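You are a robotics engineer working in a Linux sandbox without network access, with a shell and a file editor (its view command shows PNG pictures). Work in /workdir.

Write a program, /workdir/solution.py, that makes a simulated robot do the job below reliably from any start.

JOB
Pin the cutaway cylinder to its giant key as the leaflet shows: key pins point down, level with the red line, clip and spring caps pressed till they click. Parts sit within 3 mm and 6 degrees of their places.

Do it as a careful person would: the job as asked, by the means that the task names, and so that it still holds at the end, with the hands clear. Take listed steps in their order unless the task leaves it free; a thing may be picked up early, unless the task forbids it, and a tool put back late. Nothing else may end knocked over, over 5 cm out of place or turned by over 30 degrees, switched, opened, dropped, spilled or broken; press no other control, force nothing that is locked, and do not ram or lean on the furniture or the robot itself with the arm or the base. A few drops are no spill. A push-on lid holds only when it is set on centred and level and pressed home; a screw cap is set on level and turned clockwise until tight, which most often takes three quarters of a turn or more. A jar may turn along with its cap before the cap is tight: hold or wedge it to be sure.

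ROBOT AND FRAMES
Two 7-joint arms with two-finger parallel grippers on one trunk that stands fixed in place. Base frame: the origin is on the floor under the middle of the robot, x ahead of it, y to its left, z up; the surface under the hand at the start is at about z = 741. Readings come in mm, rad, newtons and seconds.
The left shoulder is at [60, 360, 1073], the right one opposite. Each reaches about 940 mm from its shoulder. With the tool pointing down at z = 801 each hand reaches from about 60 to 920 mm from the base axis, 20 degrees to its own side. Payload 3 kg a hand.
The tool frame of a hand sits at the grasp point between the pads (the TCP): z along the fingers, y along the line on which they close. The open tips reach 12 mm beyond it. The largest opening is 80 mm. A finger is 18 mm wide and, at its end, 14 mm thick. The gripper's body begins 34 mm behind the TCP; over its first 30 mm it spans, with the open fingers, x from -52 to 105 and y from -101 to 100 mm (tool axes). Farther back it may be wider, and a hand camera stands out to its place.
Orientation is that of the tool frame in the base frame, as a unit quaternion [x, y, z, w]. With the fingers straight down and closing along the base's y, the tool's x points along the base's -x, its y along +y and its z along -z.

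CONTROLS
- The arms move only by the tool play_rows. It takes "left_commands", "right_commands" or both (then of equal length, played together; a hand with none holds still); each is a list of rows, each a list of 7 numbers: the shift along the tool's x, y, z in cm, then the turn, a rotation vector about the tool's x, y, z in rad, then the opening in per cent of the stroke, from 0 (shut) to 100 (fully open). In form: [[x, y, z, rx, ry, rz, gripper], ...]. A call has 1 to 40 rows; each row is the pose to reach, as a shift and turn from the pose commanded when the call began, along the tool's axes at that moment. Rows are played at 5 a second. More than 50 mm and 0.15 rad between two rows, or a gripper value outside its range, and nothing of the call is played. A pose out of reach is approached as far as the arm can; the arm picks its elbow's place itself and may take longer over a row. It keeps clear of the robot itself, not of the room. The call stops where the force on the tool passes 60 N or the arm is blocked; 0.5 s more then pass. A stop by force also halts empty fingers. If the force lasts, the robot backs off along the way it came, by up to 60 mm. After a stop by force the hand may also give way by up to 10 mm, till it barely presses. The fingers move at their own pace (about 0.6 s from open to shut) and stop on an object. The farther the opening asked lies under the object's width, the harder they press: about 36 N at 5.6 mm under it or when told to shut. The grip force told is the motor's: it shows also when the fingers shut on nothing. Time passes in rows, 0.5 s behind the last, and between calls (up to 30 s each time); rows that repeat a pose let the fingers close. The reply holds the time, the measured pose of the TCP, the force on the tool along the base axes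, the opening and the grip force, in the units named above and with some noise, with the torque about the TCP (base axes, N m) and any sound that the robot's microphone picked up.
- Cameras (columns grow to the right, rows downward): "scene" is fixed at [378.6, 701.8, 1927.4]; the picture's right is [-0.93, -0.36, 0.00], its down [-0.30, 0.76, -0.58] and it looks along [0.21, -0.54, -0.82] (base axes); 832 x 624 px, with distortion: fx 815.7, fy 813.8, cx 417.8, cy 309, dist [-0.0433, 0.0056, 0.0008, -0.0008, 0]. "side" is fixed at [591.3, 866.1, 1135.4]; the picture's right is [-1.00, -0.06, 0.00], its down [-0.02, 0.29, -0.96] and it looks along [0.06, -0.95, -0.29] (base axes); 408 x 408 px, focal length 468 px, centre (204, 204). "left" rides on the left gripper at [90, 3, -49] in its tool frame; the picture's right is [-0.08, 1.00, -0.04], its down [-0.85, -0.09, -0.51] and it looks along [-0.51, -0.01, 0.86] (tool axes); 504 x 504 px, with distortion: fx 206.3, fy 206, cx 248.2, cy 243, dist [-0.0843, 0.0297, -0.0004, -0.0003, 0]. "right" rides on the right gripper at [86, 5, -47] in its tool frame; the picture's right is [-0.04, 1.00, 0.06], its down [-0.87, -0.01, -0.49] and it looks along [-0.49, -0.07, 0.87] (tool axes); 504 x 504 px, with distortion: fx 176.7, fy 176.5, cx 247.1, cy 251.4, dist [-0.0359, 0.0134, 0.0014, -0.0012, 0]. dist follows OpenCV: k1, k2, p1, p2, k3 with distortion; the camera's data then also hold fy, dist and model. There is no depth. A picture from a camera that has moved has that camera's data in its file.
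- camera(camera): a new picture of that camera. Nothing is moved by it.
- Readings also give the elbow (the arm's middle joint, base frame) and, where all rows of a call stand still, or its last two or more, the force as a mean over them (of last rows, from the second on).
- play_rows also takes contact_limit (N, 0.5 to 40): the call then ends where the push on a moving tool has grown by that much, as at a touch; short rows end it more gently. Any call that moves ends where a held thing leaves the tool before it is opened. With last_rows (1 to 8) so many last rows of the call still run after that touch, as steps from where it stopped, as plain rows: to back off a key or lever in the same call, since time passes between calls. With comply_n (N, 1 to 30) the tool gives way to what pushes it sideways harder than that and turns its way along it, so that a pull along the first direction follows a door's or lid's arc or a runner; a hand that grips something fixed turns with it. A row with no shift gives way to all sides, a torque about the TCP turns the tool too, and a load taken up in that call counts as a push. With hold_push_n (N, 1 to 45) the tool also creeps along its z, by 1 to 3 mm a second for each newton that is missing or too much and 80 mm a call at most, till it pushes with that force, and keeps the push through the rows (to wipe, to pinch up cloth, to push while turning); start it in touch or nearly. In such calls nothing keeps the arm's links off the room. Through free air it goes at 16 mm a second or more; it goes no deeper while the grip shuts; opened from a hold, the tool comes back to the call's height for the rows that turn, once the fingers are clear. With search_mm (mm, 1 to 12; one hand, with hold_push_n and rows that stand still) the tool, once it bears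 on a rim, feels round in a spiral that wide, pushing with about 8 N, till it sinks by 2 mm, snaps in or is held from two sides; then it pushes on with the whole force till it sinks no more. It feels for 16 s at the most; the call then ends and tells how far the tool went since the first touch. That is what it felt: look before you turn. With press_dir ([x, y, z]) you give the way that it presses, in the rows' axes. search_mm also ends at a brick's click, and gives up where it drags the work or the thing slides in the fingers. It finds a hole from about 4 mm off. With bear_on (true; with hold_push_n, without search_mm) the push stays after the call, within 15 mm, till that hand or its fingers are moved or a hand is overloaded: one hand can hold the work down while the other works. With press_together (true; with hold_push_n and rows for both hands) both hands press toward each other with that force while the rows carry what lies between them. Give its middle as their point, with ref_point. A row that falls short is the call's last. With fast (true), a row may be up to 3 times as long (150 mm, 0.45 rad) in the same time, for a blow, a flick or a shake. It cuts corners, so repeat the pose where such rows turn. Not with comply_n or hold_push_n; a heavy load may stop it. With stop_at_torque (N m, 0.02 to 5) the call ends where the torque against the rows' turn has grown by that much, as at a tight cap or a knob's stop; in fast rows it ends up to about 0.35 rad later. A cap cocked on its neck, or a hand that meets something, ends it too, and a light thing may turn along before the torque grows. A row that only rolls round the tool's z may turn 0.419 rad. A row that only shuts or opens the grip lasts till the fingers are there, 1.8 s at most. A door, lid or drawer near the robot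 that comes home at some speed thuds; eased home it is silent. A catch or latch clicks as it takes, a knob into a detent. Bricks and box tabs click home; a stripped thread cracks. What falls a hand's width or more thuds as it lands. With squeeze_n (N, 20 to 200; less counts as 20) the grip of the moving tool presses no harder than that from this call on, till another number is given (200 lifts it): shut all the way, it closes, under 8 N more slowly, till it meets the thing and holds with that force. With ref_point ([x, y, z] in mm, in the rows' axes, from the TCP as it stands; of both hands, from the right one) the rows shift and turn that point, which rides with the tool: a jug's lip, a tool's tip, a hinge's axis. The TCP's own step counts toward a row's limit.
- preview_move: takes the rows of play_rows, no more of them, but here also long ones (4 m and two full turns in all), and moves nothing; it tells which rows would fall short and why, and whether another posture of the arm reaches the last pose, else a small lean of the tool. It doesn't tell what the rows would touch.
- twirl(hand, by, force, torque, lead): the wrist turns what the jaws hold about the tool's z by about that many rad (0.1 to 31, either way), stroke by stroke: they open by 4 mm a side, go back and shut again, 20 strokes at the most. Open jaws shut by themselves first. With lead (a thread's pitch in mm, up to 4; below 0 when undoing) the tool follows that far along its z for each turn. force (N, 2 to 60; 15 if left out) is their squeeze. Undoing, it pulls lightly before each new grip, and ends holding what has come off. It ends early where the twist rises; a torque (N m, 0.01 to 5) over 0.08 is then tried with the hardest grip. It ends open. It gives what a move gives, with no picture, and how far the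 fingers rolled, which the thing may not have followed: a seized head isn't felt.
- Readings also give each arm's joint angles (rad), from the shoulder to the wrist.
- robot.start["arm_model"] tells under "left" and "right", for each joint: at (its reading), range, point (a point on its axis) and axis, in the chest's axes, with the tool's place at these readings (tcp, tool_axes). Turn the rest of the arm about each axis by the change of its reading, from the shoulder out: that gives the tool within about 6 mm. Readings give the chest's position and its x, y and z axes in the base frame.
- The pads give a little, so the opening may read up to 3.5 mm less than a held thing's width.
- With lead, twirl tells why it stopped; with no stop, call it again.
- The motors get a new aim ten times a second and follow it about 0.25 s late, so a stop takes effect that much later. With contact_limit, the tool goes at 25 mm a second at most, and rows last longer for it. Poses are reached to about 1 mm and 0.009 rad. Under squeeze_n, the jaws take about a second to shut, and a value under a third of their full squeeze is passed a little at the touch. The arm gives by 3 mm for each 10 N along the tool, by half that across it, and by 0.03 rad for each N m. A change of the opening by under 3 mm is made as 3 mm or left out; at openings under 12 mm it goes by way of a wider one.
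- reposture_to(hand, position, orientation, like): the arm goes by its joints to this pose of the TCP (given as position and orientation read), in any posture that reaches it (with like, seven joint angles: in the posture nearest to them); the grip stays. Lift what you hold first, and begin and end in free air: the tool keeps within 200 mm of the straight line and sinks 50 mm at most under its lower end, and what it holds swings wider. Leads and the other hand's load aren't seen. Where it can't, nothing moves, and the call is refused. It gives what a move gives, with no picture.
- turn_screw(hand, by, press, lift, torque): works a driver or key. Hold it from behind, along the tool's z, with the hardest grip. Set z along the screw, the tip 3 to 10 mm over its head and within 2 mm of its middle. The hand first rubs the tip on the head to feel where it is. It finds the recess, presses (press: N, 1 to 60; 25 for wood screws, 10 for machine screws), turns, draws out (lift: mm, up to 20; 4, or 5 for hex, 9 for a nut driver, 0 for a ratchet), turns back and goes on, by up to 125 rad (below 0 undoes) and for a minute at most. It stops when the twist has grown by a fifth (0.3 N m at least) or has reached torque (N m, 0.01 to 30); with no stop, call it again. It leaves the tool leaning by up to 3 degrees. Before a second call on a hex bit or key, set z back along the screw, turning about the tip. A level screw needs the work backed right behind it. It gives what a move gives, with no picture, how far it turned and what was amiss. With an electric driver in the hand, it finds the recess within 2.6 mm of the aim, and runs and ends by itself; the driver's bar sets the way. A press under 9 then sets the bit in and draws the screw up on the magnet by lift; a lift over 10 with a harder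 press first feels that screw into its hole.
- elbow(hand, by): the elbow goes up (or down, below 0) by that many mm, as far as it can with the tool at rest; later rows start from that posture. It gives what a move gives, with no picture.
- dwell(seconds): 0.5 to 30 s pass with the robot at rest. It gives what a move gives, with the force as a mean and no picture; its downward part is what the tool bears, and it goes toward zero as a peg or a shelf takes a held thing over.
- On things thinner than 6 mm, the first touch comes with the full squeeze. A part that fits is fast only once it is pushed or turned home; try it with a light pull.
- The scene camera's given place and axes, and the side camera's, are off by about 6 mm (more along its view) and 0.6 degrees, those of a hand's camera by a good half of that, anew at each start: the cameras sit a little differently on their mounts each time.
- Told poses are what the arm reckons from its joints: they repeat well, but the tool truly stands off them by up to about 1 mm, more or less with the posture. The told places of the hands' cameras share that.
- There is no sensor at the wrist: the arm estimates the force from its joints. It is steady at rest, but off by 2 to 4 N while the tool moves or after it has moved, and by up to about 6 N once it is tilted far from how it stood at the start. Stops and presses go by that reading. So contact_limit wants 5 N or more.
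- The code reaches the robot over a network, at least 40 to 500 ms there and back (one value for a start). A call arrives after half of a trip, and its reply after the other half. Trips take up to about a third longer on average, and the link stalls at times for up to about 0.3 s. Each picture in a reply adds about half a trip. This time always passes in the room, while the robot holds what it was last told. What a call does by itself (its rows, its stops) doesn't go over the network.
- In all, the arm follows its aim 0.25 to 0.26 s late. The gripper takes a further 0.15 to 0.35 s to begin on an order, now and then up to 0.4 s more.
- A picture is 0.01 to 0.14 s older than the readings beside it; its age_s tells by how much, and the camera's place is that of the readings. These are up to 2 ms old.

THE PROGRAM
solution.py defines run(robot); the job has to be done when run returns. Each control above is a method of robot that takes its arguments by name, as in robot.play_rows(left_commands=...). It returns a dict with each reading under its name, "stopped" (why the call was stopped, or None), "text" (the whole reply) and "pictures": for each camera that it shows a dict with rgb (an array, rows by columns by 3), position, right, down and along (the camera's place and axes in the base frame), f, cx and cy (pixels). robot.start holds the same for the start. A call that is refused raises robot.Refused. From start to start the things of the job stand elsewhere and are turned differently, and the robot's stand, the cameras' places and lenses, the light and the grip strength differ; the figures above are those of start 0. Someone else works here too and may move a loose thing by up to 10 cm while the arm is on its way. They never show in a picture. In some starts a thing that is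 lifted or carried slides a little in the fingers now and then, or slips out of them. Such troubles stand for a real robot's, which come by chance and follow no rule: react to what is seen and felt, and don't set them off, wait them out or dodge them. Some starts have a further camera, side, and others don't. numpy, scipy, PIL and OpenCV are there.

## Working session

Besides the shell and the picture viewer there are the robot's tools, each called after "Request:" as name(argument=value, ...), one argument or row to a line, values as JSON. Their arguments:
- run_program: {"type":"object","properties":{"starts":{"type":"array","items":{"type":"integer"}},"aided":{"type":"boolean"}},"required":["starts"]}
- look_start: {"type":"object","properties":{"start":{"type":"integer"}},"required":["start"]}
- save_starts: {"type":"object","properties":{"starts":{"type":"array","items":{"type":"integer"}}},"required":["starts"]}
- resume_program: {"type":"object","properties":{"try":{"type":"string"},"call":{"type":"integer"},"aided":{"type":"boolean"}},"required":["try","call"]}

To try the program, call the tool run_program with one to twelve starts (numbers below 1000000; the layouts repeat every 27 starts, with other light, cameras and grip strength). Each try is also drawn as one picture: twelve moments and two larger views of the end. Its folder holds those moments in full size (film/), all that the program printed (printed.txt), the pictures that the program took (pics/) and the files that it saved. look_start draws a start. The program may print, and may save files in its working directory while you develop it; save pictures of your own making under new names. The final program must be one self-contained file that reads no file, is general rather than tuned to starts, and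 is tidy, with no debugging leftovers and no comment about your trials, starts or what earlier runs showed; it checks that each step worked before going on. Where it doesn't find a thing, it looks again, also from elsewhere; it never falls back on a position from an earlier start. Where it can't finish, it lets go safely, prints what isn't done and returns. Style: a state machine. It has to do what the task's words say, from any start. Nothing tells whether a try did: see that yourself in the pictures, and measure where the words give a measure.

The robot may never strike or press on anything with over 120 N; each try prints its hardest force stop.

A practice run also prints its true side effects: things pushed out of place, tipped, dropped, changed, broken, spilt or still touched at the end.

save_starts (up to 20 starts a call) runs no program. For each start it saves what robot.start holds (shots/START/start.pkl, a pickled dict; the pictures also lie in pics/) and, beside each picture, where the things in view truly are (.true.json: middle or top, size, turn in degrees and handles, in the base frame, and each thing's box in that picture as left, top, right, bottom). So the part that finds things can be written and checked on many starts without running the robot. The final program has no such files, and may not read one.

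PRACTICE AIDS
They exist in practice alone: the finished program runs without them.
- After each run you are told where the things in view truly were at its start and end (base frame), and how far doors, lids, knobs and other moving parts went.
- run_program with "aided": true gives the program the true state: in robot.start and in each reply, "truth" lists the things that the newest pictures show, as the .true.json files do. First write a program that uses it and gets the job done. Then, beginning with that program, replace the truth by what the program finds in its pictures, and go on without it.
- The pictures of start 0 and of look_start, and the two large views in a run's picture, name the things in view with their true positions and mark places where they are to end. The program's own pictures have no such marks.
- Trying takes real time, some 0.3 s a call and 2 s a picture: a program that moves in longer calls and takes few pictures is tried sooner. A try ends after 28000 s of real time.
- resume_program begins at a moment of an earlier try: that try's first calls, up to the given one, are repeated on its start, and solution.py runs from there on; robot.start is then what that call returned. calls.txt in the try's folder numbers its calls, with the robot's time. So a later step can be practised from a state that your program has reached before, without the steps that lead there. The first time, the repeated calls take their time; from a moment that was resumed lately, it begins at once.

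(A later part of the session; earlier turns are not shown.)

```bash
cd /workdir && ls && wc -l src/* && cat dev/mk.sh && cat dev/hook.py && cat dev/full.py && cat src/00_head.py src/10_shapes.py
```

```text
__pycache__
dev
pics
runs
shots
solution.py
src
src_v1
src_v2
start0
v
   47 src/00_head.py
  329 src/10_shapes.py
  298 src/20_vision.py
  179 src/30_arm.py
  137 src/40_bench.py
  584 src/50_parts.py
  120 src/60_job.py
 1694 total
cd /workdir; cat src/*.py dev/hook.py dev/$1.py > solution.py; python3 dev/lint.py


import pickle
np.set_printoptions(precision=2, suppress=True, linewidth=200, legacy='1.25')
SHOTS = []
JOB = []
CALLS = [0]
STATE = ['']
TRUTH = [None]
def note_text(r):
    print('  preview', r['text'].split('\n')[0][:150]); CALLS[0] += 1; return r
def _fmt(v):
    if isinstance(v, (tuple, list)): return ' '.join(_fmt(x) for x in v)
    if isinstance(v, (float, np.floating)): return f'{v:.2f}'
    if isinstance(v, np.ndarray): return '[' + ' '.join(f'{x:.2f}' for x in v.ravel()) + ']'
    return str(v)
def note(label, value):
    print(label, _fmt(value))
    if label == 'inspect' and TRUTH[0]:
        q = JOB[0].part; T = [t for s in SHOTS[-3:] for t in s['truth'] if t['name'] == {'key': 'giant key'}.get(q.name, q.name)]
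        if T:
            t = min(T, key=lambda t: np.linalg.norm(q.H.local(t['centre']) - value[3])); print('true', _fmt(q.H.local(t['centre'])), t['tilt'])
    return value
def note_state(job, state, action):
    JOB[:] = [job]
    if state == 'locate': print('=====', job.part.name, job.part.arm.side, getattr(job.part, 'bore', ''), 'call', CALLS[0], 'shot', len(SHOTS))
    if state in ('seek', 'gather', 'lay_down', 'review'): print('STATE', state, 'call', CALLS[0], 'shot', len(SHOTS))
    STATE[0] = state
    try: r = action()
    except Exception as e:
        print(type(e).__name__.upper(), state, e, 'call', CALLS[0]); raise
    if not r and state != 'choose': print('FAILED', state, 'call', CALLS[0], 'shot', len(SHOTS))
    return r
_look = Bench.look
def _look2(self, arm):
    import sys
    v = _look(self, arm); CALLS[0] += 1
    f = sys._getframe(1); names = []
    while f and len(names) < 3:
        names.append(f.f_code.co_name); f = f.f_back
    part = JOB[0].part if JOB else None
    info = None
    if part is not None:
        info = dict(name=part.name, kind=getattr(part, 'kind', part.name), side=part.arm.side, bore=getattr(part, 'bore', None), body=(part.body.p.copy(), part.body.R.copy()),
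                    held=part.held and (part.held.p.copy(), part.held.R.copy()))
    SHOTS.append({**v.picture, 'cam': arm.side, 'tools': v.tools, 'mount': arm.mount.copy(), 'tag': '/'.join(names), 'part': info,
                  'parts': [(getattr(q, 'kind', q.name), q.body.p.copy(), q.body.R.copy()) for q in self.parts if q is not part],
                  'fix': [(b.p.copy(), b.R.copy()) for b in self.fixtures], 'truth': TRUTH[0], 'H': {a.side: (h.p.copy(), h.R.copy(), h.scale) for a, h in self.housing.items()}})
    print('  shot', len(SHOTS) - 1, arm.side)
    return v
Bench.look = _look2
_play = Arm.play
def _play2(self, poses, **o):
    goal = poses[-1]
    try:
        return _play(self, poses, **o)
    finally:
        r = self.readings; CALLS[0] += (len(poses) + 23) // 24
        extra = [l for l in r['text'].split('\n') if not l.startswith(('left_', 'right_', 'chest', 'clock', 'left joints', 'right joints', 'truth', 'stops so far'))]
        extra = [l.replace("the force on the tool changed by as much as was asked; the commanded pose now lies on the row's line, as far along as the tool got", 'TOUCH') for l in extra]
        H = JOB[0].bench.housing.get(self) if JOB else None; loc = (self.p - H.p) @ H.R if H else self.p
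        print(f"  [{r['clock']}] {self.side[0]} at", _fmt(loc), 'err', _fmt(self.p - goal[0]), _fmt(np.degrees(rotvec(self.R @ goal[1].T))), 'f', self.force, 'w', self.width, o.get('contact_limit', ''), *extra)
        odd = [l for l in extra if 'TOUCH' not in l and l != 'heard: snap']
        if odd or (not o and np.linalg.norm(self.p - goal[0]) > 3): print('ODD', self.side, _fmt(loc), _fmt(self.p - goal[0]), *odd)
Arm.play = _play2
def run(robot):
    import contextlib
    class Wrap:
        def __getattr__(self, k, r=robot): return getattr(r, k)
        def camera(self, r=robot, **k):
            x = r.camera(**k); TRUTH[0] = x.get('truth'); return x
    robot = Wrap()
    try:
        with open('log.txt', 'w', buffering=1) as f, contextlib.redirect_stdout(f):
            main(robot)
    finally:
        pickle.dump(SHOTS, open('shots.pkl', 'wb'))
def main(robot):
    Job(robot).run()
"""Pins the cutaway cylinder to its giant key: clip, key, key pins, driver pins, spring caps.

Things are located by fitting their edges in the pictures of the two hand cameras.
Lengths are in mm. The cylinder's frame lies on the table under its middle bore, with x away
from the robot, y from the keyway to the clip, and z up.
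"""
import itertools
import re
from collections import Counter, namedtuple
from contextlib import suppress
from functools import cache

import cv2
import numpy as np
from scipy.optimize import differential_evolution, linear_sum_assignment
from scipy.spatial.transform import Rotation

X, Y, Z = np.eye(3)


def turn(axis, degrees):
    return Rotation.from_rotvec(np.radians(degrees) * np.asarray(axis, float)).as_matrix()


def rotvec(matrix):
    return Rotation.from_matrix(matrix).as_rotvec()


def from_rotvec(vector):
    return Rotation.from_rotvec(vector).as_matrix()


def unit(v):
    return v / np.maximum(np.linalg.norm(v, axis=-1, keepdims=True), 1e-9)


def bearing(v):
    return np.degrees(np.arctan2(v[1], v[0]))


def grid(xs, ys, zs):
    return np.stack(np.meshgrid(xs, ys, zs, indexing="ij"), -1).reshape(-1, 3).astype(float)


def span(half, step):
    n = int(round(half / step))
    return np.arange(-n, n + 1) * float(step)


# ---------------------------------------------------------------- shapes
# The kit's measures for a bore pitch of 25; the true size is fitted as one common scale.

BORES = (50.0, 25.0, 0.0, -25.0, -50.0)
BORE_R, CUT_X, BACK_X = 6.85, -5.25, 11.1
TOP, SHEAR, AXIS, END = 131.4, 86.0, 57.7, 77.8
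KEYWAY_Z, GROOVE_Y = 50.1, 81.3
KEY_TIP, KEY_CUT_0, BOW_Y, BOW_R, BLADE = 144.0, 78.3, -28.7, 26.9, 14.55
CLIP_R, CLIP_TOP, CLIP_TAB = 26.1, 38.6, 11.1
PIN_R, PIN_POINT, CAP_R, CAP_HEAD, SPRING_R = 6.35, 6.0, 9.05, 11.5, 5.75
LENGTH = {"red": 26.3, "blue": 30.1, "yellow": 33.9, "green": 37.8, "purple": 41.6,
          "driver": 22.8, "cap": 33.7}
KEY_PINS = ("red", "blue", "yellow", "green", "purple")
RACK_PITCH, RACK_FLOOR = 43.75, 4.2
FINGER_TIP, FINGER_HALF = 11.5, 9.0
TINT = {"red": (0.56, 0.23, 0.21), "blue": (0.25, 0.30, 0.45), "yellow": (0.49, 0.39, 0.12),
        "green": (0.27, 0.45, 0.28), "purple": (0.35, 0.255, 0.395), "driver": (0.455, 0.37, 0.175),
        "cap": (0.35, 0.335, 0.315), "clip": (0.57, 0.28, 0.15)}


class Shape:
    """Edge points with their directions, round shafts, solids, and core points that show the colour."""

    def __init__(self, spacing=3.0):
        self.spacing = spacing
        self.points, self.ways = np.zeros((0, 3)), np.zeros((0, 3))
        self.shafts, self.solids, self.core = [], [], None

    def add(self, points, ways):
        self.points = np.vstack([self.points, points])
        self.ways = np.vstack([self.ways, ways])

    def line(self, *corners):
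        for a, b in itertools.pairwise(np.array(corners, float)):
            n = int(np.linalg.norm(b - a) / self.spacing)
            if n:
                self.add(a + np.outer((np.arange(n) + 1) / (n + 1), b - a), np.tile(unit(b - a), (n, 1)))

    def arc(self, centre, u, v, radius, first=0, last=360):
        n = max(2, int(np.radians(last - first) * radius / self.spacing))
        a = np.radians(first + (last - first) * (np.arange(n) + 0.5) / n)[:, None]
        self.add(centre + radius * (np.cos(a) * u + np.sin(a) * v), np.cos(a) * v - np.sin(a) * u)

    def box(self, a, b, round_about=None):
        """A solid box, or the cylinder in it about the axis with the given number."""
        a, b = np.array(a, float), np.array(b, float)
        self.solids.append(((a + b) / 2, abs(b - a) / 2, round_about))

    def shaft(self, top, length, radius, end_radius=None):
        self.shafts.append((top, length, radius, end_radius or radius))
        inner = (end_radius or radius) - 1
        self.box(top + (-inner, -inner, -length), top + (inner, inner, -0.3), 2)

    def pin(self, kind, top):
        length = LENGTH[kind]
        if kind == "cap":
            self.arc(top, X, Y, CAP_R - 1)
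            self.shaft(top, CAP_HEAD, CAP_R)
            self.shaft(top - CAP_HEAD * Z, length - CAP_HEAD, SPRING_R)
        elif kind == "driver":
            self.arc(top, X, Y, PIN_R - 1)
            self.arc(top - (length - 0.3) * Z, X, Y, PIN_R - 0.7)
            self.shaft(top, length - 0.3, PIN_R)
        else:
            self.arc(top, X, Y, PIN_R - 0.6)
            self.shaft(top, length - PIN_POINT, PIN_R)
            self.shaft(top - (length - PIN_POINT) * Z, PIN_POINT, PIN_R, 1.5)

    def edges(self, eye):
        points, ways = [self.points], [self.ways]
        for top, length, radius, end_radius in self.shafts:
            shares, (x, y, _) = np.arange(1.5, length - 0.9, self.spacing) / length, eye - top
            off = np.arccos(min(1.0, radius / np.hypot(x, y)))
            for a in np.arctan2(y, x) + np.array([off, -off]):
                out = np.array([np.cos(a), np.sin(a), 0])
                side = (end_radius - radius) * out - length * Z
                points.append(top + radius * out + np.outer(shares, side))
                ways.append(np.tile(unit(side), (len(shares), 1)))
        return np.vstack(points), np.vstack(ways)

    def skin(self, step):
        """Points all over the solids, at most step apart."""
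        patches = []
        for centre, half, axis in self.solids:
            ticks = [np.linspace(-1, 1, int(2 * h / step) + 2) for h in half]
            cube = np.vstack([grid(*ticks[:i], [-1, 1], *ticks[i + 1:]) for i in range(3)])
            if axis is not None:
                across = np.arange(3) != axis
                cube[:, across] = unit(cube[:, across]) * abs(cube[:, across]).max(1, keepdims=True)
            patches.append(centre + cube * half)
        return np.vstack(patches)

    def hides(self, eye, points, margin):
        hidden = np.zeros(len(points), bool)
        ray = points - eye + 1e-9
        for centre, half, axis in self.solids:
            half, start = half + margin, eye - centre
            t = np.stack([(-half - start) / ray, (half - start) / ray])
            enter, leave = t.min(0).max(1), t.max(0).min(1)
            if axis is not None:
                across = [i for i in range(3) if i != axis]
                s, r = start[across], ray[:, across]
                a, b = (r * r).sum(1), r @ s
                root = np.sqrt(np.maximum(b * b - a * (s @ s - half[across[0]] ** 2), 0))
                enter, leave = np.maximum(enter, (-b - root) / a), np.minimum(leave, (-b + root) / a)
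            hidden |= (enter < leave) & (enter < 1) & (enter > 0)
        return hidden


def housing_shape():
    s = Shape()
    slot, ring, wall = 4.45, 39.3, 69.2
    s.line((CUT_X, END, TOP), (BACK_X, END, TOP), (BACK_X, -END, TOP), (CUT_X, -END, TOP))
    for y in BORES:
        s.arc((0, y, TOP), X, Y, BORE_R, -125, 125)
        for side in (-slot, slot):
            s.line((CUT_X, y + side, 65), (CUT_X, y + side, TOP - 3))
    for y in BORES[1:]:
        for z in (TOP, 64.5):
            s.line((CUT_X, y + slot, z), (CUT_X, y + 25 - slot, z))
    s.line((CUT_X, -60, 28.2), (CUT_X, 60, 28.2))
    for side in (-1, 1):
        for x in (CUT_X, BACK_X):
            s.line((x, side * END, 98), (x, side * END, TOP))
        s.arc((0, side * END, AXIS), X, Z, ring, 100, 238)
        s.arc((0, side * END, AXIS), X, Z, ring, -58, 72)
        s.arc((0, side * wall, AXIS), X, Z, ring, 100, 238)
        s.box((-ring, side * wall, AXIS - ring), (ring, side * END, AXIS + ring), 1)
        s.line((side * 3.1, -END, KEYWAY_Z - 15.4), (side * 3.1, -END, KEYWAY_Z + 15.4))
        s.line((-3.1, -END, KEYWAY_Z + side * 15.4), (3.1, -END, KEYWAY_Z + side * 15.4))
    s.arc((0, -END, AXIS), X, Z, 28.5)
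    for y in (84.8, 89.8):
        s.arc((0, y, AXIS), X, Z, 19.1)
    s.box((-19.1, 84.8, AXIS - 19.1), (19.1, 89.8, AXIS + 19.1), 1)
    s.box((CUT_X, -END, 17), (BACK_X, END, TOP))
    for x, z in ((28, 27), (37, 13)):
        s.box((0, -END, AXIS - z), (x, END, AXIS + z))
    s.box((-50, -94, 0), (50, 94, 17))
    return s


def cut_height(kind):
    return SHEAR - LENGTH[kind] - KEYWAY_Z + 0.3


def key_shape(order=None, outline=True):
    """Origin in the middle of the shoulder, y to the tip; order names the pin of each cut."""
    s = Shape()
    half, shoulder = 2.5, 19.2
    for x in (-half, half) if outline else ():
        s.line((x, KEY_TIP - 9, 6.0), (x, KEY_TIP, -5.7), (x, KEY_TIP, -12.2))
        s.line((x, KEY_TIP - 3, -BLADE), (x, 0, -BLADE))
        s.line((x, 0, BLADE), (x, 6, BLADE))
        for side in (-1, 1):
            s.line((x, 0, side * BLADE), (x, 0, side * shoulder), (x, -9.5, side * shoulder))
        s.arc((x, BOW_Y, 0), Y, Z, BOW_R, 47, 313)
        s.arc((x, -42.1, 0), Y, Z, 6.0)
    s.box((-half, BOW_Y - BOW_R, -BOW_R), (half, BOW_Y + BOW_R, BOW_R), 0)
    s.box((-half, -10, -shoulder), (half, 0, shoulder))
    s.box((-half, 0, -BLADE), (half, KEY_TIP, -5.5))
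    if order:
        y = np.arange(7.5, KEY_CUT_0 + BORES[0] + 3, 2.0)

        def profile(at):
            cuts = [cut_height(k) + np.maximum(abs(at - KEY_CUT_0 - b) - 3.5, 0) for k, b in zip(order, BORES)]
            return np.minimum(np.min(cuts, 0), BLADE)

        before, z, after = profile(y - 0.7), profile(y), profile(y + 0.7)
        straight = abs(before + after - 2 * z) < 0.05
        for x in (-half, half):
            s.add(np.c_[0 * y + x, y, z][straight], unit(np.c_[0 * y, 0 * y + 1.4, after - before])[straight])
    return s


def cradle_shape():
    """The key's cradle, in the key's frame."""
    s = Shape()
    s.box((-15, 3, -36), (15, 123, -30))
    for y in (9, 117):
        s.box((-17, y - 6, -36), (17, y + 6, -2.5))
    return s


def clip_shape():
    """Origin in the middle of the ring, which stands across y with its tab up."""
    s = Shape(2.0)
    half = 2.6
    for y in (-half, half):
        s.line((-CLIP_TAB, y, 24), (-CLIP_TAB, y, CLIP_TOP), (CLIP_TAB, y, CLIP_TOP), (CLIP_TAB, y, 24))
        s.arc((0, y, 0), X, Z, CLIP_R, -46, 62)
        s.arc((0, y, 0), X, Z, CLIP_R, 118, 226)
        s.arc((0, y, 0), X, Z, 13.3, 0, 180)
        for side in (-1, 1):
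            s.line((side * 13.3, y, 0), (side * 13.3, y, -11), (side * 15.7, y, -19))
    s.box((-CLIP_R, -half, -CLIP_R), (CLIP_R, half, CLIP_R), 1)
    s.box((-CLIP_TAB, -half, 0), (CLIP_TAB, half, CLIP_TOP))
    s.core = np.vstack([[turn(Y, a) @ Z * 20 for a in span(120, 15)], grid([-5, 5], [0], [27, 33])])
    return s


def holder_shape():
    """The clip's holder, in the clip's frame."""
    s = Shape()
    s.box((-29, -16, -31), (29, 16, -26))
    for side in (-1, 1):
        s.box((-14, side * 4, -31), (14, side * 11, 16))
    return s


def pin_shape(kind):
    """A pin or spring cap, with its origin in the middle of its top."""
    s = Shape(1.5)
    s.pin(kind, np.zeros(3))
    spread, depth = (5, CAP_HEAD) if kind == "cap" else (2.5, LENGTH[kind])
    s.core = grid([-spread, spread], [-spread, spread], -np.linspace(2, depth - 2, 5))
    return s


def rack_shape(height):
    """Origin in the middle of the rack's top."""
    s = Shape(5.0)
    x, y = 13.6, 101.4
    s.line((-x, -y, 0), (-x, y, 0), (x, y, 0), (x, -y, 0), (-x, -y, 0))
    s.box((-x, -y, -height), (x, y, 0))
    return s


def racked(slot, kind, height):
    """Where the top of such a part is, in that slot of a rack of that height."""
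    return np.array([0, (slot - 2) * RACK_PITCH, RACK_FLOOR - height + LENGTH[kind]])


def hand_shape(opening):
    """The gripper in its tool frame; the edges are those of the pads."""
    s = Shape(1.5)
    for side in (-1, 1):
        pad, back, outer = (side * (opening / 2 + d) for d in (1.5, 9.0, 14.3))
        s.line((8.8, pad, 9.4), (8.8, back, 9.4), (8.8, back, -6), (-8.8, back, -6), (-8.8, pad, -6))
        s.box((-9, side * opening / 2, -6), (9, outer, 9.5))
        s.box((-10, back, -15), (10, outer + side * 7, -6))
        s.box((-10.5, back + side * 3, -36), (10.5, outer + side * 12.5, -15))
    s.box((-20, -101, -60), (20, 101, -36))
    s.box((-32, -101, -110), (32, 101, -60))
    return s


@cache
def hand_bulk(opening):
    """Points on the fingers and the gap that they sweep, the gripper's body, the camera and the wrist."""
    fingers, rest = Shape(), Shape()
    for side in (-1, 1):
        inner, outer = side * opening / 2, side * (opening / 2 + 14.3)
        fingers.box((-FINGER_HALF, 0, -5), (FINGER_HALF, outer, FINGER_TIP))
        fingers.box((-10, inner, -14), (10, outer + side * 7, -5))
        fingers.box((-11, inner, -34), (11, outer + side * 12.5, -14))
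    for corners in (((-14, -97, -40), (14, 97, -34)), ((-19, -102, -62), (19, 102, -39)),
                    ((-31, -104, -105), (31, 104, -62)), ((-53, -18, -85), (-20, 18, -44)),
                    ((30, -12, -98), (80, 12, -66)), ((76, -18, -62), (101, 20, -47)),
                    ((76, -18, -82), (113, 20, -60)), ((-68, 15, -142), (-15, 72, -106))):
        rest.box(*corners)
    rest.box((-48, -48, -260), (48, 48, -103), 2)
    return np.vstack([fingers.skin(3), rest.skin(7)])


class Body:
    """A shape with a pose: in the base frame, or in the tool frame of the hand that holds it."""

    def __init__(self, shape, p, R=None, scale=1.0, hand=None):
        self.shape, self.scale, self.hand = shape, scale, hand
        self.p, self.R = np.array(p, float), np.eye(3) if R is None else R.copy()
        self.support = 0.0

    def at(self, x=0.0, y=0.0, z=0.0):
        return self.p + self.R @ np.array([x, y, z]) * self.scale

    def moved(self, p=None, R=None):
        """A copy, with another place or other axes if given."""
        return Body(self.shape, self.p if p is None else p, self.R if R is None else R, self.scale, self.hand)

    def placed(self, points):
        return self.p + self.scale * points @ self.R.T

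    def local(self, points):
        """The points along this body's axes, in true mm."""
        return (points - self.p) @ self.R

    def pose(self, view):
        if self.hand is None:
            return self.p, self.R
        p, R, _ = view.tools[self.hand]
        return p + R @ self.p, R @ self.R

    @property
    def middle(self):
        return self.placed(self.shape.core).mean(0)

    @property
    def yaw(self):
        return np.degrees(np.arctan2(-self.R[0, 1], self.R[1, 1]))


class Relief:
    """How high things stand on the table, mm by mm, each grown sideways by 2 mm.

    The leaflet counts as a slope that begins at x = leaflet.
    """

    CORNER, SIZE = (-450, -650), (800, 1300)

    def __init__(self, housing, bodies, leaflet):
        self.frame, self.bodies = housing, [housing, *bodies]
        heights = np.zeros(self.SIZE, np.float32)
        for body in self.bodies:
            np.maximum.at(heights, *self.cells(body.placed(body.shape.skin(2))))
        self.heights = cv2.dilate(heights, cv2.getStructuringElement(cv2.MORPH_ELLIPSE, (5, 5)))
        x, y = (np.arange(n) + first for n, first in zip(self.SIZE, self.CORNER))
        self.heights = np.maximum(self.heights, np.outer(4 * (x - leaflet), abs(y) < 350))

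    def cells(self, points):
        local = self.frame.local(points)
        index = np.clip(local[:, :2] - self.CORNER + 0.5, 0, np.subtract(self.SIZE, 1)).astype(int)
        return tuple(index.T), local[:, 2]

    def room(self, points):
        """How far each point is above what stands beneath it."""
        cells, z = self.cells(points)
        return z - self.heights[cells]
```

```bash
cd /workdir && cat src/20_vision.py src/30_arm.py
```

```text
# ---------------------------------------------------------------- vision

def sample(image, uv):
    flat = np.asarray(uv, np.float32).reshape(len(uv), -1, 2)
    return cv2.remap(image, flat, None, cv2.INTER_CUBIC).reshape(uv.shape[:-1] + image.shape[2:])


class View:
    """An undistorted picture with its camera. mount corrects the camera's told place and axes."""

    BORDER = 40

    def __init__(self, picture, mount, tools):
        self.picture, self.mount, self.tools = picture, mount, tools
        self.told_eye = np.array(picture["position"], float)
        u, _, vt = np.linalg.svd(np.array([picture[k] for k in ("right", "down", "along")], float).T)
        self.told_axes = u @ vt
        self.play, self.slack = np.zeros(6), 0.15
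        lens = np.array([[picture["f"], 0, picture["cx"]],
                         [0, picture.get("fy", picture["f"]), picture["cy"]], [0, 0, 1.0]])
        self.K = lens + self.BORDER * np.outer(X + Y, Z)
        rgb = np.asarray(picture["rgb"], np.float32)
        rows, columns = rgb.shape[:2]
        mx, my = cv2.initUndistortRectifyMap(
            lens, np.array(picture.get("dist", np.zeros(5)), float), None, self.K,
            (columns + 2 * self.BORDER, rows + 2 * self.BORDER), cv2.CV_32FC1)
        self.rgb = cv2.remap(rgb * (100 / max(rgb.mean(), 1)), mx, my, cv2.INTER_CUBIC,
                             borderMode=cv2.BORDER_REPLICATE)
        self.valid = (mx > 4) & (my > 4) & (mx < columns - 5) & (my < rows - 5)
        self.valid[[0, -1]] = self.valid[:, [0, -1]] = False
        self.smooth = cv2.GaussianBlur(self.rgb, (0, 0), 0.7)
        self.hands = [Body(hand_shape(opening), p, R) for p, R, opening in tools.values()]
        self.fields = {}

    @property
    def eye(self):
        return self.told_eye + self.told_axes @ (self.mount + self.play)[:3]

    @property
    def axes(self):
        return self.told_axes @ from_rotvec((self.mount + self.play)[3:])

    def project(self, points):
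        q = (points - self.eye) @ self.axes @ self.K.T
        return q[..., :2] / np.maximum(q[..., 2:], 1.0)

    def ray(self, uv):
        return unit(np.c_[uv, np.ones(len(uv))] @ np.linalg.inv(self.K).T @ self.axes.T)

    def pixel(self, u, v):
        rows, columns = self.valid.shape
        return np.clip(v + 0.5, 0, rows - 1).astype(np.int32), np.clip(u + 0.5, 0, columns - 1).astype(np.int32)

    def sees(self, points, bodies=(), own=None):
        seen = self.valid[self.pixel(*self.project(points).T)]
        for body in [*bodies, *self.hands]:
            p, R = body.pose(self)
            seen &= ~body.shape.hides((self.eye - p) @ R / body.scale, (points - p) @ R / body.scale,
                                      -0.15 if body is own else 1.2)
        return seen

    def edges(self, body):
        p, R = body.pose(self)
        points, ways = body.shape.edges((self.eye - p) @ R / body.scale)
        return p + body.scale * points @ R.T, ways @ R.T

    def colours(self, points):
        return sample(self.smooth, self.project(points))

    def likeness(self, kind, ground=()):
        """For each pixel, how much it is coloured like this kind of part (0 to 1).

        Grey, the table's colour and the colour at the points of ground count against it; the
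        table's does less so where the pixel is brighter or darker than its surroundings.
        """
        def tint(rgb):
            return rgb / np.maximum(rgb.sum(-1, keepdims=True), 1)

        table = np.median(self.smooth[:len(self.smooth) // 2].reshape(-1, 3), 0)
        brightness = np.clip(self.smooth.max(2), 1, 255)
        if kind == "cap":
            return np.clip(2 - 2.5 * brightness / table.max(), 0, 1)
        ground = np.median(self.colours(ground), 0) if len(ground) else np.ones(3)
        off, *plain = (np.linalg.norm(tint(self.smooth) - t, axis=2) ** 2
                       for t in (TINT[kind], tint(table), 1 / 3, tint(ground)))
        plain[0] += (0.25 * np.log(brightness / cv2.medianBlur(brightness.astype(np.uint8), 51))) ** 2
        plain = np.min(plain, 0)
        return (plain / (plain + off + 8e-4) * np.exp(-off / 0.2 ** 2)).astype(np.float32)

    def read(self, image, points):
        uv = self.project(points)
        return image[self.pixel(uv[..., 0], uv[..., 1])]

    def change(self, earlier):
        """For each pixel, how clearly it differs from an earlier picture from the same pose (0 to 1)."""
        warp = self.K @ self.told_axes.T @ earlier.told_axes @ np.linalg.inv(self.K)
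        before = cv2.warpPerspective(earlier.smooth, warp, self.valid.shape[::-1], borderMode=cv2.BORDER_REPLICATE)
        now, before = (np.log(np.maximum(image, 0) + 15) for image in (self.smooth, before))
        before += np.median((now - before).reshape(-1, 3), 0)
        beyond = now - np.clip(now, cv2.erode(before, None), cv2.dilate(before, None))
        return np.minimum(np.linalg.norm(beyond, axis=2) / 0.3, 1)

    def field(self, blur):
        """Edge directions as complex numbers of the doubled angle, of length 1 on a clear edge."""
        if blur not in self.fields:
            image = cv2.GaussianBlur(self.rgb, (0, 0), blur)
            g = (cv2.Sobel(image, -1, 1, 0) + 1j * cv2.Sobel(image, -1, 0, 1)) / 8
            self.fields[blur] = (g * g).sum(2) / ((abs(g) ** 2).sum(2) + (5 / blur) ** 2) * self.valid
        return self.fields[blur]

    def match(self, points, ways, shifts, blur):
        """For each shift of the edge points, the sum of their agreement with the picture."""
        to_picture = (self.axes @ self.K.T).astype(np.float32)
        base, d = (points - self.eye).astype(np.float32) @ to_picture, ways.astype(np.float32) @ to_picture
        scores = []
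        for i in range(0, len(shifts), 2000):
            q = base + (shifts[i:i + 2000].astype(np.float32) @ to_picture)[:, None]
            depth = np.maximum(q[..., 2], 1)
            u, v = q[..., 0] / depth, q[..., 1] / depth
            a, b = d[:, 0] - u * d[:, 2], d[:, 1] - v * d[:, 2]
            f = self.field(blur)[self.pixel(u, v)]
            scores.append(((f.real * (b * b - a * a) - 2 * f.imag * a * b) / (a * a + b * b + 1e-6)).sum(1))
        return np.concatenate(scores)

    def nearest_edges(self, uv, normal, reach):
        """How far along each normal the likeliest edge lies, and how clear it is (0 to 1)."""
        steps = span(reach + 1.5, 0.5)
        along = np.c_[-normal[:, 1], normal[:, 0]]
        where = (uv[:, None, None] + steps[:, None, None] * normal[:, None, None]
                 + span(1.2, 1.2)[:, None] * along[:, None, None])
        profile = sample(self.smooth, where).mean(2)
        change = profile[:, 2:] - profile[:, :-2]
        slope = np.linalg.norm(change - 0.4 * change.mean(2, keepdims=True), axis=2)
        a, b, c = slope[:, :-2], slope[:, 1:-1], slope[:, 2:]
        clear = b * b / (b * b + 16) * ((b >= a) & (b > c))
        k = (clear * b ** 0.3 * np.exp(-(steps[2:-2] / reach) ** 2)).argmax(1)
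        i = np.arange(len(uv)), k
        return steps[2:-2][k] + 0.25 * (c[i] - a[i]) / np.maximum(2 * b[i] - a[i] - c[i], 1e-3), clear[i]


def matches(views, body, shifts, others=(), blur=1.2, most=200, least=10):
    """How well the body's edges agree with the views (at most 1), for each shift in its own axes."""
    total, count = np.zeros(len(shifts)), 0
    for view in views:
        p, R = body.pose(view)
        points, ways = view.edges(body)
        if abs(shifts).max() > 40:
            seen = ~body.shape.hides((view.eye - p) @ R / body.scale, (points - p) @ R / body.scale, -0.15)
        else:
            seen = view.sees(points, [body, *others], body)
        keep = np.flatnonzero(seen)[::seen.sum() // most + 1]
        total += view.match(points[keep], ways[keep], shifts @ R.T, blur)
        count += len(keep)
    return total / max(count, least)


def search(views, body, shifts, turns=(np.eye(3),), others=(), blur=1.2, most=200):
    """Moves the body to the best of the shifts and turns (in its own axes); gives the match."""
    p0, R0 = body.p, body.R
    best = (-1.0, p0, R0)
    for T in turns:
        body.R = R0 @ T
        scores = matches(views, body, shifts @ T, others, blur, most)
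        if scores.max() > best[0]:
            best = (scores.max(), p0 + R0 @ shifts[scores.argmax()], body.R)
    score, body.p, body.R = best
    return score


def off_colour(views, points, kind):
    """How far the colour at the points is from that of this kind of part."""
    colour = np.maximum(np.median(np.vstack([view.colours(points) for view in views]), 0), 1)
    return np.linalg.norm(colour / colour.sum() - TINT[kind])


def fit(views, loose, others=(), reaches=(4, 3, 2, 1.5, 1.5), calibrate=False, only=None):
    """Fits bodies to the edges in the views and notes in each the share of its edges found.

    loose maps each body to how far it may be off: three shifts and three turns (degrees) in its
    own axes, then its scale if that is open too. only may name the bodies to use in a view.
    With calibrate, the cameras' mounts are fitted as well.
    """
    sigma, slots = [], {}

    def allow(thing, values):
        if id(thing) not in slots:
            slots[id(thing)] = slice(len(sigma), len(sigma) + len(values))
            sigma.extend([*values[:3], *np.radians(values[3:6]), *values[6:]])

    for body, values in loose.items():
        allow(body, (*values, 0)[:7])
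    for view in views:
        allow(view, [view.slack] * 3 + [view.slack / 5] * 3)
        allow(view.mount, [4.0 * calibrate] * 3 + [0.5 * calibrate] * 3)
        view.play[:] = 0
    sigma = np.array(sigma)
    moved = np.zeros(len(sigma))
    for reach in reaches:
        rows, gaps, weights = [], [], []
        found = {body: [] for body in loose}
        for view in views:
            for body in (only or {}).get(view, loose):
                points, ways = view.edges(body)
                seen = view.sees(points, [*(only or {}).get(view, loose), *others], body)
                if seen.sum() < 3:
                    continue
                points, ways = points[seen], ways[seen]
                uv = view.project(points)
                along = unit(view.project(points + 0.1 * ways) - uv)
                normal = np.c_[along[:, 1], -along[:, 0]]
                gap, clear = view.nearest_edges(uv, normal, reach)
                g = np.stack([((view.project(points + 0.01 * e) - uv) * normal).sum(1) * 100 for e in (X, Y, Z)], 1)
                p, R = body.pose(view)
                J = np.zeros((len(points), len(sigma)))
                J[:, slots[id(body)]] = np.c_[g @ R, np.cross(points - p, g) @ R, ((points - p) * g).sum(1)]
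                camera = -np.c_[g @ view.axes, np.cross(points - view.eye, g) @ view.axes]
                J[:, slots[id(view)]] = J[:, slots[id(view.mount)]] = camera
                rows.append(J * sigma)
                gaps.append(gap)
                weights.append(clear)
                found[body].extend((abs(gap) < 0.9) & (clear > 0.35))
        for body, hits in found.items():
            body.support = sum(hits) / max(len(hits), 12)
        if not rows:
            return
        J, gap, clear = np.vstack(rows), np.concatenate(gaps), np.concatenate(weights)
        step = np.zeros(len(sigma))
        for width in (reach, reach / 2, reach / 3, reach / 3):
            w = 2 * clear / (1 + ((gap - J @ step) / width) ** 2) ** 1.5
            step = np.linalg.solve((J.T * w) @ J + np.eye(len(sigma)), J.T @ (w * gap) - moved)
        moved += step
        step = step * sigma
        for body in loose:
            d = step[slots[id(body)]]
            body.p, body.R, body.scale = body.p + body.R @ d[:3], body.R @ from_rotvec(d[3:6]), body.scale * (1 + d[6])
        for view in views:
            view.play += step[slots[id(view)]]
        for mount in {id(view.mount): view.mount for view in views}.values():
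            mount += step[slots[id(mount)]]


def recognise(views, body, kind, place, relief):
    """Moves a part's body to its likeliest pose near the place, however it lies; tells how well that fits."""
    ground = place + grid(span(60, 4), span(60, 4), [0])
    ground -= np.outer(relief.room(ground), Z)
    ground = ground[abs(relief.frame.local(ground)[:, 2] - 18) < 8]
    maps = [cv2.GaussianBlur(view.likeness(kind, ground), (0, 0), 2) for view in views]
    middle, others = body.shape.core.mean(0) * body.scale, relief.bodies
    core, skin = body.shape.core * body.scale - middle, body.shape.skin(3)
    flat = kind == "clip"

    def coloured(points):
        """For each point, the sum of its likeness over the views that see it, and their number."""
        seen = np.array([view.sees(points, others) for view in views])
        return np.array([(seen * [view.read(image, points) for view, image in zip(views, maps)]).sum(0), seen.sum(0)])

    def colour_score(likeness, seen):
        return likeness.sum(0) / (seen.sum(0) + 4) / 3

    def foot(guess):
        return relief.frame.local(guess.placed(skin))[:, 2].min()

    def unlikely(guess, rise=0.0):
        """A part doesn't sink into the table, and is askew only where it leans on something."""
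        low = foot(guess) + rise
        askew = 0.32 < abs(guess.R[2, 2]) < 0.92 and not flat
        return 0.05 * np.maximum(-1.5 - low, 0) + askew * np.where(low < 6, 0.12, 0.02)

    colours = coloured(place + grid(*[span(60, 2)] * 3)).reshape(2, 61, 61, 61)
    shifts, guesses = grid(span(26, 2), span(26, 2), span(16, 2)), []
    for tilt in range(0, 91 if flat or kind == "driver" else 181, 15):
        headings = np.linspace(0, 360, max(1, round(24 * np.sin(np.radians(tilt)))), endpoint=False)
        for heading, roll in itertools.product(headings[::1 + flat], range(0, 360, 20 if flat else 360)):
            R = turn(Z, heading) @ turn(Y, tilt) @ turn(Z, roll) @ turn(X, 90 * flat)
            guess = Body(body.shape, place - R @ middle, R, body.scale)
            i, j, k = (np.rint((shifts[:, None] + core @ R.T) / 2).astype(int) + 30).T
            scores = colour_score(*colours[:, i, j, k]) - unlikely(guess, shifts[:, 2])
            keep = np.argsort(-scores)[:100 if flat else 600]
            if tilt % 90 == 0 and (tilt == 0 or not flat):
                keep = np.union1d(keep, np.flatnonzero(abs(foot(guess) + shifts[:, 2]) <= 1))
            scores = scores[keep] + matches(views, guess, shifts[keep] @ R, blur=1.6, most=60) / 1.5
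            guess.p += shifts[keep[scores.argmax()]]
            guesses.append((scores.max(), guess))
    fitted = []
    for _, guess in sorted(guesses, key=lambda g: -g[0])[:16]:
        fit(views, {guess: (3, 3, 3, 6, 6, 6 * flat)}, others, (5, 4, 3, 2, 1.5))
        edges = matches(views, guess, np.zeros((1, 3)), others, least=30 * len(views))[0]
        points = guess.placed(body.shape.core)
        in_rack = abs(guess.R[2, 2]) > 0.92 and foot(guess) < 10
        buried = np.mean(relief.room(points) < -2) > 0.6 and not in_rack
        around = guess.middle + [(45 if flat else 26) * turn(Z, a) @ X for a in range(0, 360, 20)]
        contrast = colour_score(*coloured(points)) - max(colour_score(*coloured(around)) - 0.06, 0)
        fitted.append((edges / 1.5 + contrast - unlikely(guess) - 0.2 * buried, guess))
    score, best = max(fitted, key=lambda g: g[0])
    body.p, body.R = best.p - Z * min(foot(best), 0), best.R
    return score


# ---------------------------------------------------------------- arms

HAND_LENGTH, WRIST_OFFSET, EASY_REACH, FULL_REACH = 207.0, 88.0, 706.0, 715.0
ARM_BALL = 65 * unit(grid(*[span(4, 1)] * 2, [-4, -2, 0]))
FAR_CORNER = np.array([-FINGER_HALF, 0, FINGER_TIP])
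ROWS_A_CALL = 24


class Blocked(Exception):
    """The hand has met something where the way was thought free, and has backed off."""


class Slipped(Exception):
    """The held part has left the fingers."""


def attitude(yaw, lean):
    """Tool axes with the fingers down, leant forward by lean, then turned about the vertical."""
    return turn(Z, yaw) @ turn(Y, -lean) @ np.diag([-1.0, 1.0, -1.0])


def low_corner(R):
    """From the TCP to the lowest edge of the fingertips."""
    return R @ [FINGER_HALF if R[2, 0] <= 0 else -FINGER_HALF, 0, FINGER_TIP]


def on_pad(points):
    """How far inside the pads' outline the points (in the tool frame) lie."""
    return np.minimum(FINGER_HALF - abs(points[:, 0]), FINGER_TIP - points[:, 2])


class Arm:
    def __init__(self, robot, side, readings):
        self.robot, self.side, self.readings = robot, side, readings
        self.sign = 1 if side == "left" else -1
        self.shoulder = np.add(robot.start["chest position"], robot.start["arm_model"][side]["point"][0])
        self.aim, self.aim_R = self.p, self.R
        self.attitude, self.first_posture = self.R, self.reading("joint angles")
        self.opening = min(self.width, 80.0)
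        self.holding = self.clicked = False
        self.mount, self.other = np.zeros(6), None

    def reading(self, name):
        return np.array(self.readings[f"{self.side}_{name}"], float)

    @property
    def p(self):
        return self.reading("position")

    @property
    def R(self):
        return Rotation.from_quat(self.reading("orientation")).as_matrix()

    @property
    def force(self):
        return self.reading("ft_force")

    @property
    def width(self):
        return float(self.reading("grip_width"))

    def heading(self, R):
        """The hand's turn about the vertical, counted within the range of the last joint."""
        return self.sign * ((self.sign * (bearing(R[:, 1]) - 90) + 240) % 360 - 240)

    def wrist(self, p, R):
        flange = (p - self.shoulder) @ R - HAND_LENGTH * Z
        return self.shoulder + R @ (flange - WRIST_OFFSET * unit(flange * [1, 1, 0]))

    def stretch(self, p, R):
        return np.linalg.norm(self.wrist(p, R) - self.shoulder)

    def can_reach(self, p, R, reach=EASY_REACH):
        twist = self.sign * (self.heading(R) - bearing(p - self.shoulder))
        return self.stretch(p, R) < reach and -195 < twist < 105

    def bulk(self, p, R, opening):
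        """Points on the hand and the forearm at this pose."""
        wrist = self.wrist(p, R)
        forearm = [wrist + share * (self.shoulder - wrist) + ARM_BALL for share in (0, 0.1, 0.2)]
        return np.vstack([p + hand_bulk(round(opening)) @ R.T, *forearm])

    def within_reach(self, p, R):
        """The place drawn level towards the shoulder, as far as needed to reach it."""
        inward = unit((self.shoulder - p) * [1, 1, 0])
        return next((q for q in p + np.outer(np.arange(0, 400, 4), inward) if self.stretch(q, R) < EASY_REACH), p)

    def path(self, way, step):
        """Poses through the way's places or (place, axes) pairs, at most step mm apart."""
        poses, p0, R0, R = [], self.aim, self.aim_R, self.attitude
        for goal in way:
            p, R = goal if isinstance(goal, tuple) else (goal, R)
            twist = self.heading(R) - self.heading(R0)
            swing = rotvec(R0.T @ turn(Z, -twist) @ R)
            n = int(max(np.linalg.norm(p - p0) / step, np.linalg.norm([*swing, np.radians(twist)]) / 0.115)) + 1
            for t in np.arange(1, n + 1) / n:
                place, axes = p0 + (p - p0) * t, turn(Z, twist * t) @ R0 @ from_rotvec(swing * t)
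                poses.append((self.within_reach(place, axes) if t < 1 and abs(twist) > 20 else place, axes))
            p0, R0 = p, R
        return poses

    def rows(self, poses):
        rows, last = [], np.zeros(3)
        for p, R in poses:
            twist = rotvec(self.aim_R.T @ R)
            last = twist if np.linalg.norm(twist - last) < np.pi else twist - 2 * np.pi * unit(twist)
            rows.append(np.r_[(p - self.aim) @ self.aim_R / 10, last, self.opening / 0.8].tolist())
        return {f"{self.side}_commands": rows}

    def can_follow(self, *way):
        poses = self.path(way, 45)
        return "short" not in note_text(self.robot.preview_move(**self.rows(poses[::-(len(poses) // 40 + 1)][::-1])))["text"]

    def play(self, poses, touching=False, **options):
        """Plays poses as rows and keeps track of the commanded pose, which the rows count from."""
        start = self.aim, self.aim_R
        for first in range(0, len(poses), ROWS_A_CALL):
            part = poses[first:first + ROWS_A_CALL]
            reply = self.robot.play_rows(**self.rows(part), **options)
            self.readings.update(reply)
            self.clicked |= bool(re.search(r"heard:.*(snap|click)", reply["text"]))
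            if not reply["stopped"]:
                self.aim, self.aim_R = part[-1]
                continue
            if "on the row's line" in reply["text"]:
                line = [(a + (b - a) * t, R) for (a, _), (b, R) in itertools.pairwise([(self.aim, None), *part])
                        for t in np.linspace(0, 1, 40)]
                self.aim, self.aim_R = min(line, key=lambda pose: np.linalg.norm(pose[0] - self.p))
            else:
                self.aim, self.aim_R = self.p, self.R
            break
        for arm in (self, self.other):
            if arm.holding and arm.width < 2:
                arm.holding = False
                raise Slipped
        if touching or options:
            return
        lag, twist = self.p - self.aim, rotvec(self.aim_R.T @ self.R)
        astray = np.linalg.norm(lag) > 3 or np.linalg.norm(twist) > 0.03
        if "passed its limit" in reply["text"] or (astray and np.linalg.norm(self.force) > 15):
            self.play([(self.p + 10 * unit(start[0] - self.p), self.aim_R)] * 2, touching=True)
            raise Blocked
        trust = 1.0 if astray else 0.4
        self.aim, self.aim_R = self.aim + trust * lag, self.aim_R @ from_rotvec(trust * twist)

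    def move(self, *way, step=35.0, rest=1, **options):
        """Moves along the way; tells whether the hand got to its end."""
        poses = self.path(way, step)
        goal, self.attitude = poses[-1]
        self.play(poses + poses[-1:] * rest, **options)
        return np.linalg.norm(self.p - goal) < 2.5

    def settle(self, p, tolerance=0.35, axes=(X, Y)):
        """Aims anew until the measured place is the wanted one along the axes."""
        for _ in range(3):
            if not tolerance < abs(np.array(axes) @ (p - self.p)).max() < 2.5:
                break
            self.move(p)

    def unwind(self, p, R):
        """Takes the first posture again, at this pose, if the shoulder's joints have wound themselves up."""
        if abs(self.reading("joint angles") - self.first_posture)[[0, 2]].max() > 0.8:
            self.readings.update(self.robot.reposture_to(
                hand=self.side, position=p.tolist(), orientation=Rotation.from_matrix(R).as_quat().tolist(),
                like=self.first_posture.tolist()))
            note("UNWOUND", (self.reading("joint angles"), self.p, self.readings["stopped"]))
            self.aim, self.aim_R = self.p, self.R

    def set_opening(self, opening):
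        self.opening, self.holding = min(opening, 80), False
        self.play([(self.aim, self.aim_R)] * 4, touching=True)

    def grip(self, least, most):
        """Shuts the fingers; tells whether they hold something of a thickness in that range."""
        self.set_opening(0)
        self.holding = max(least - 4.5, 2) < self.width < most + 1.5
        return self.holding
```

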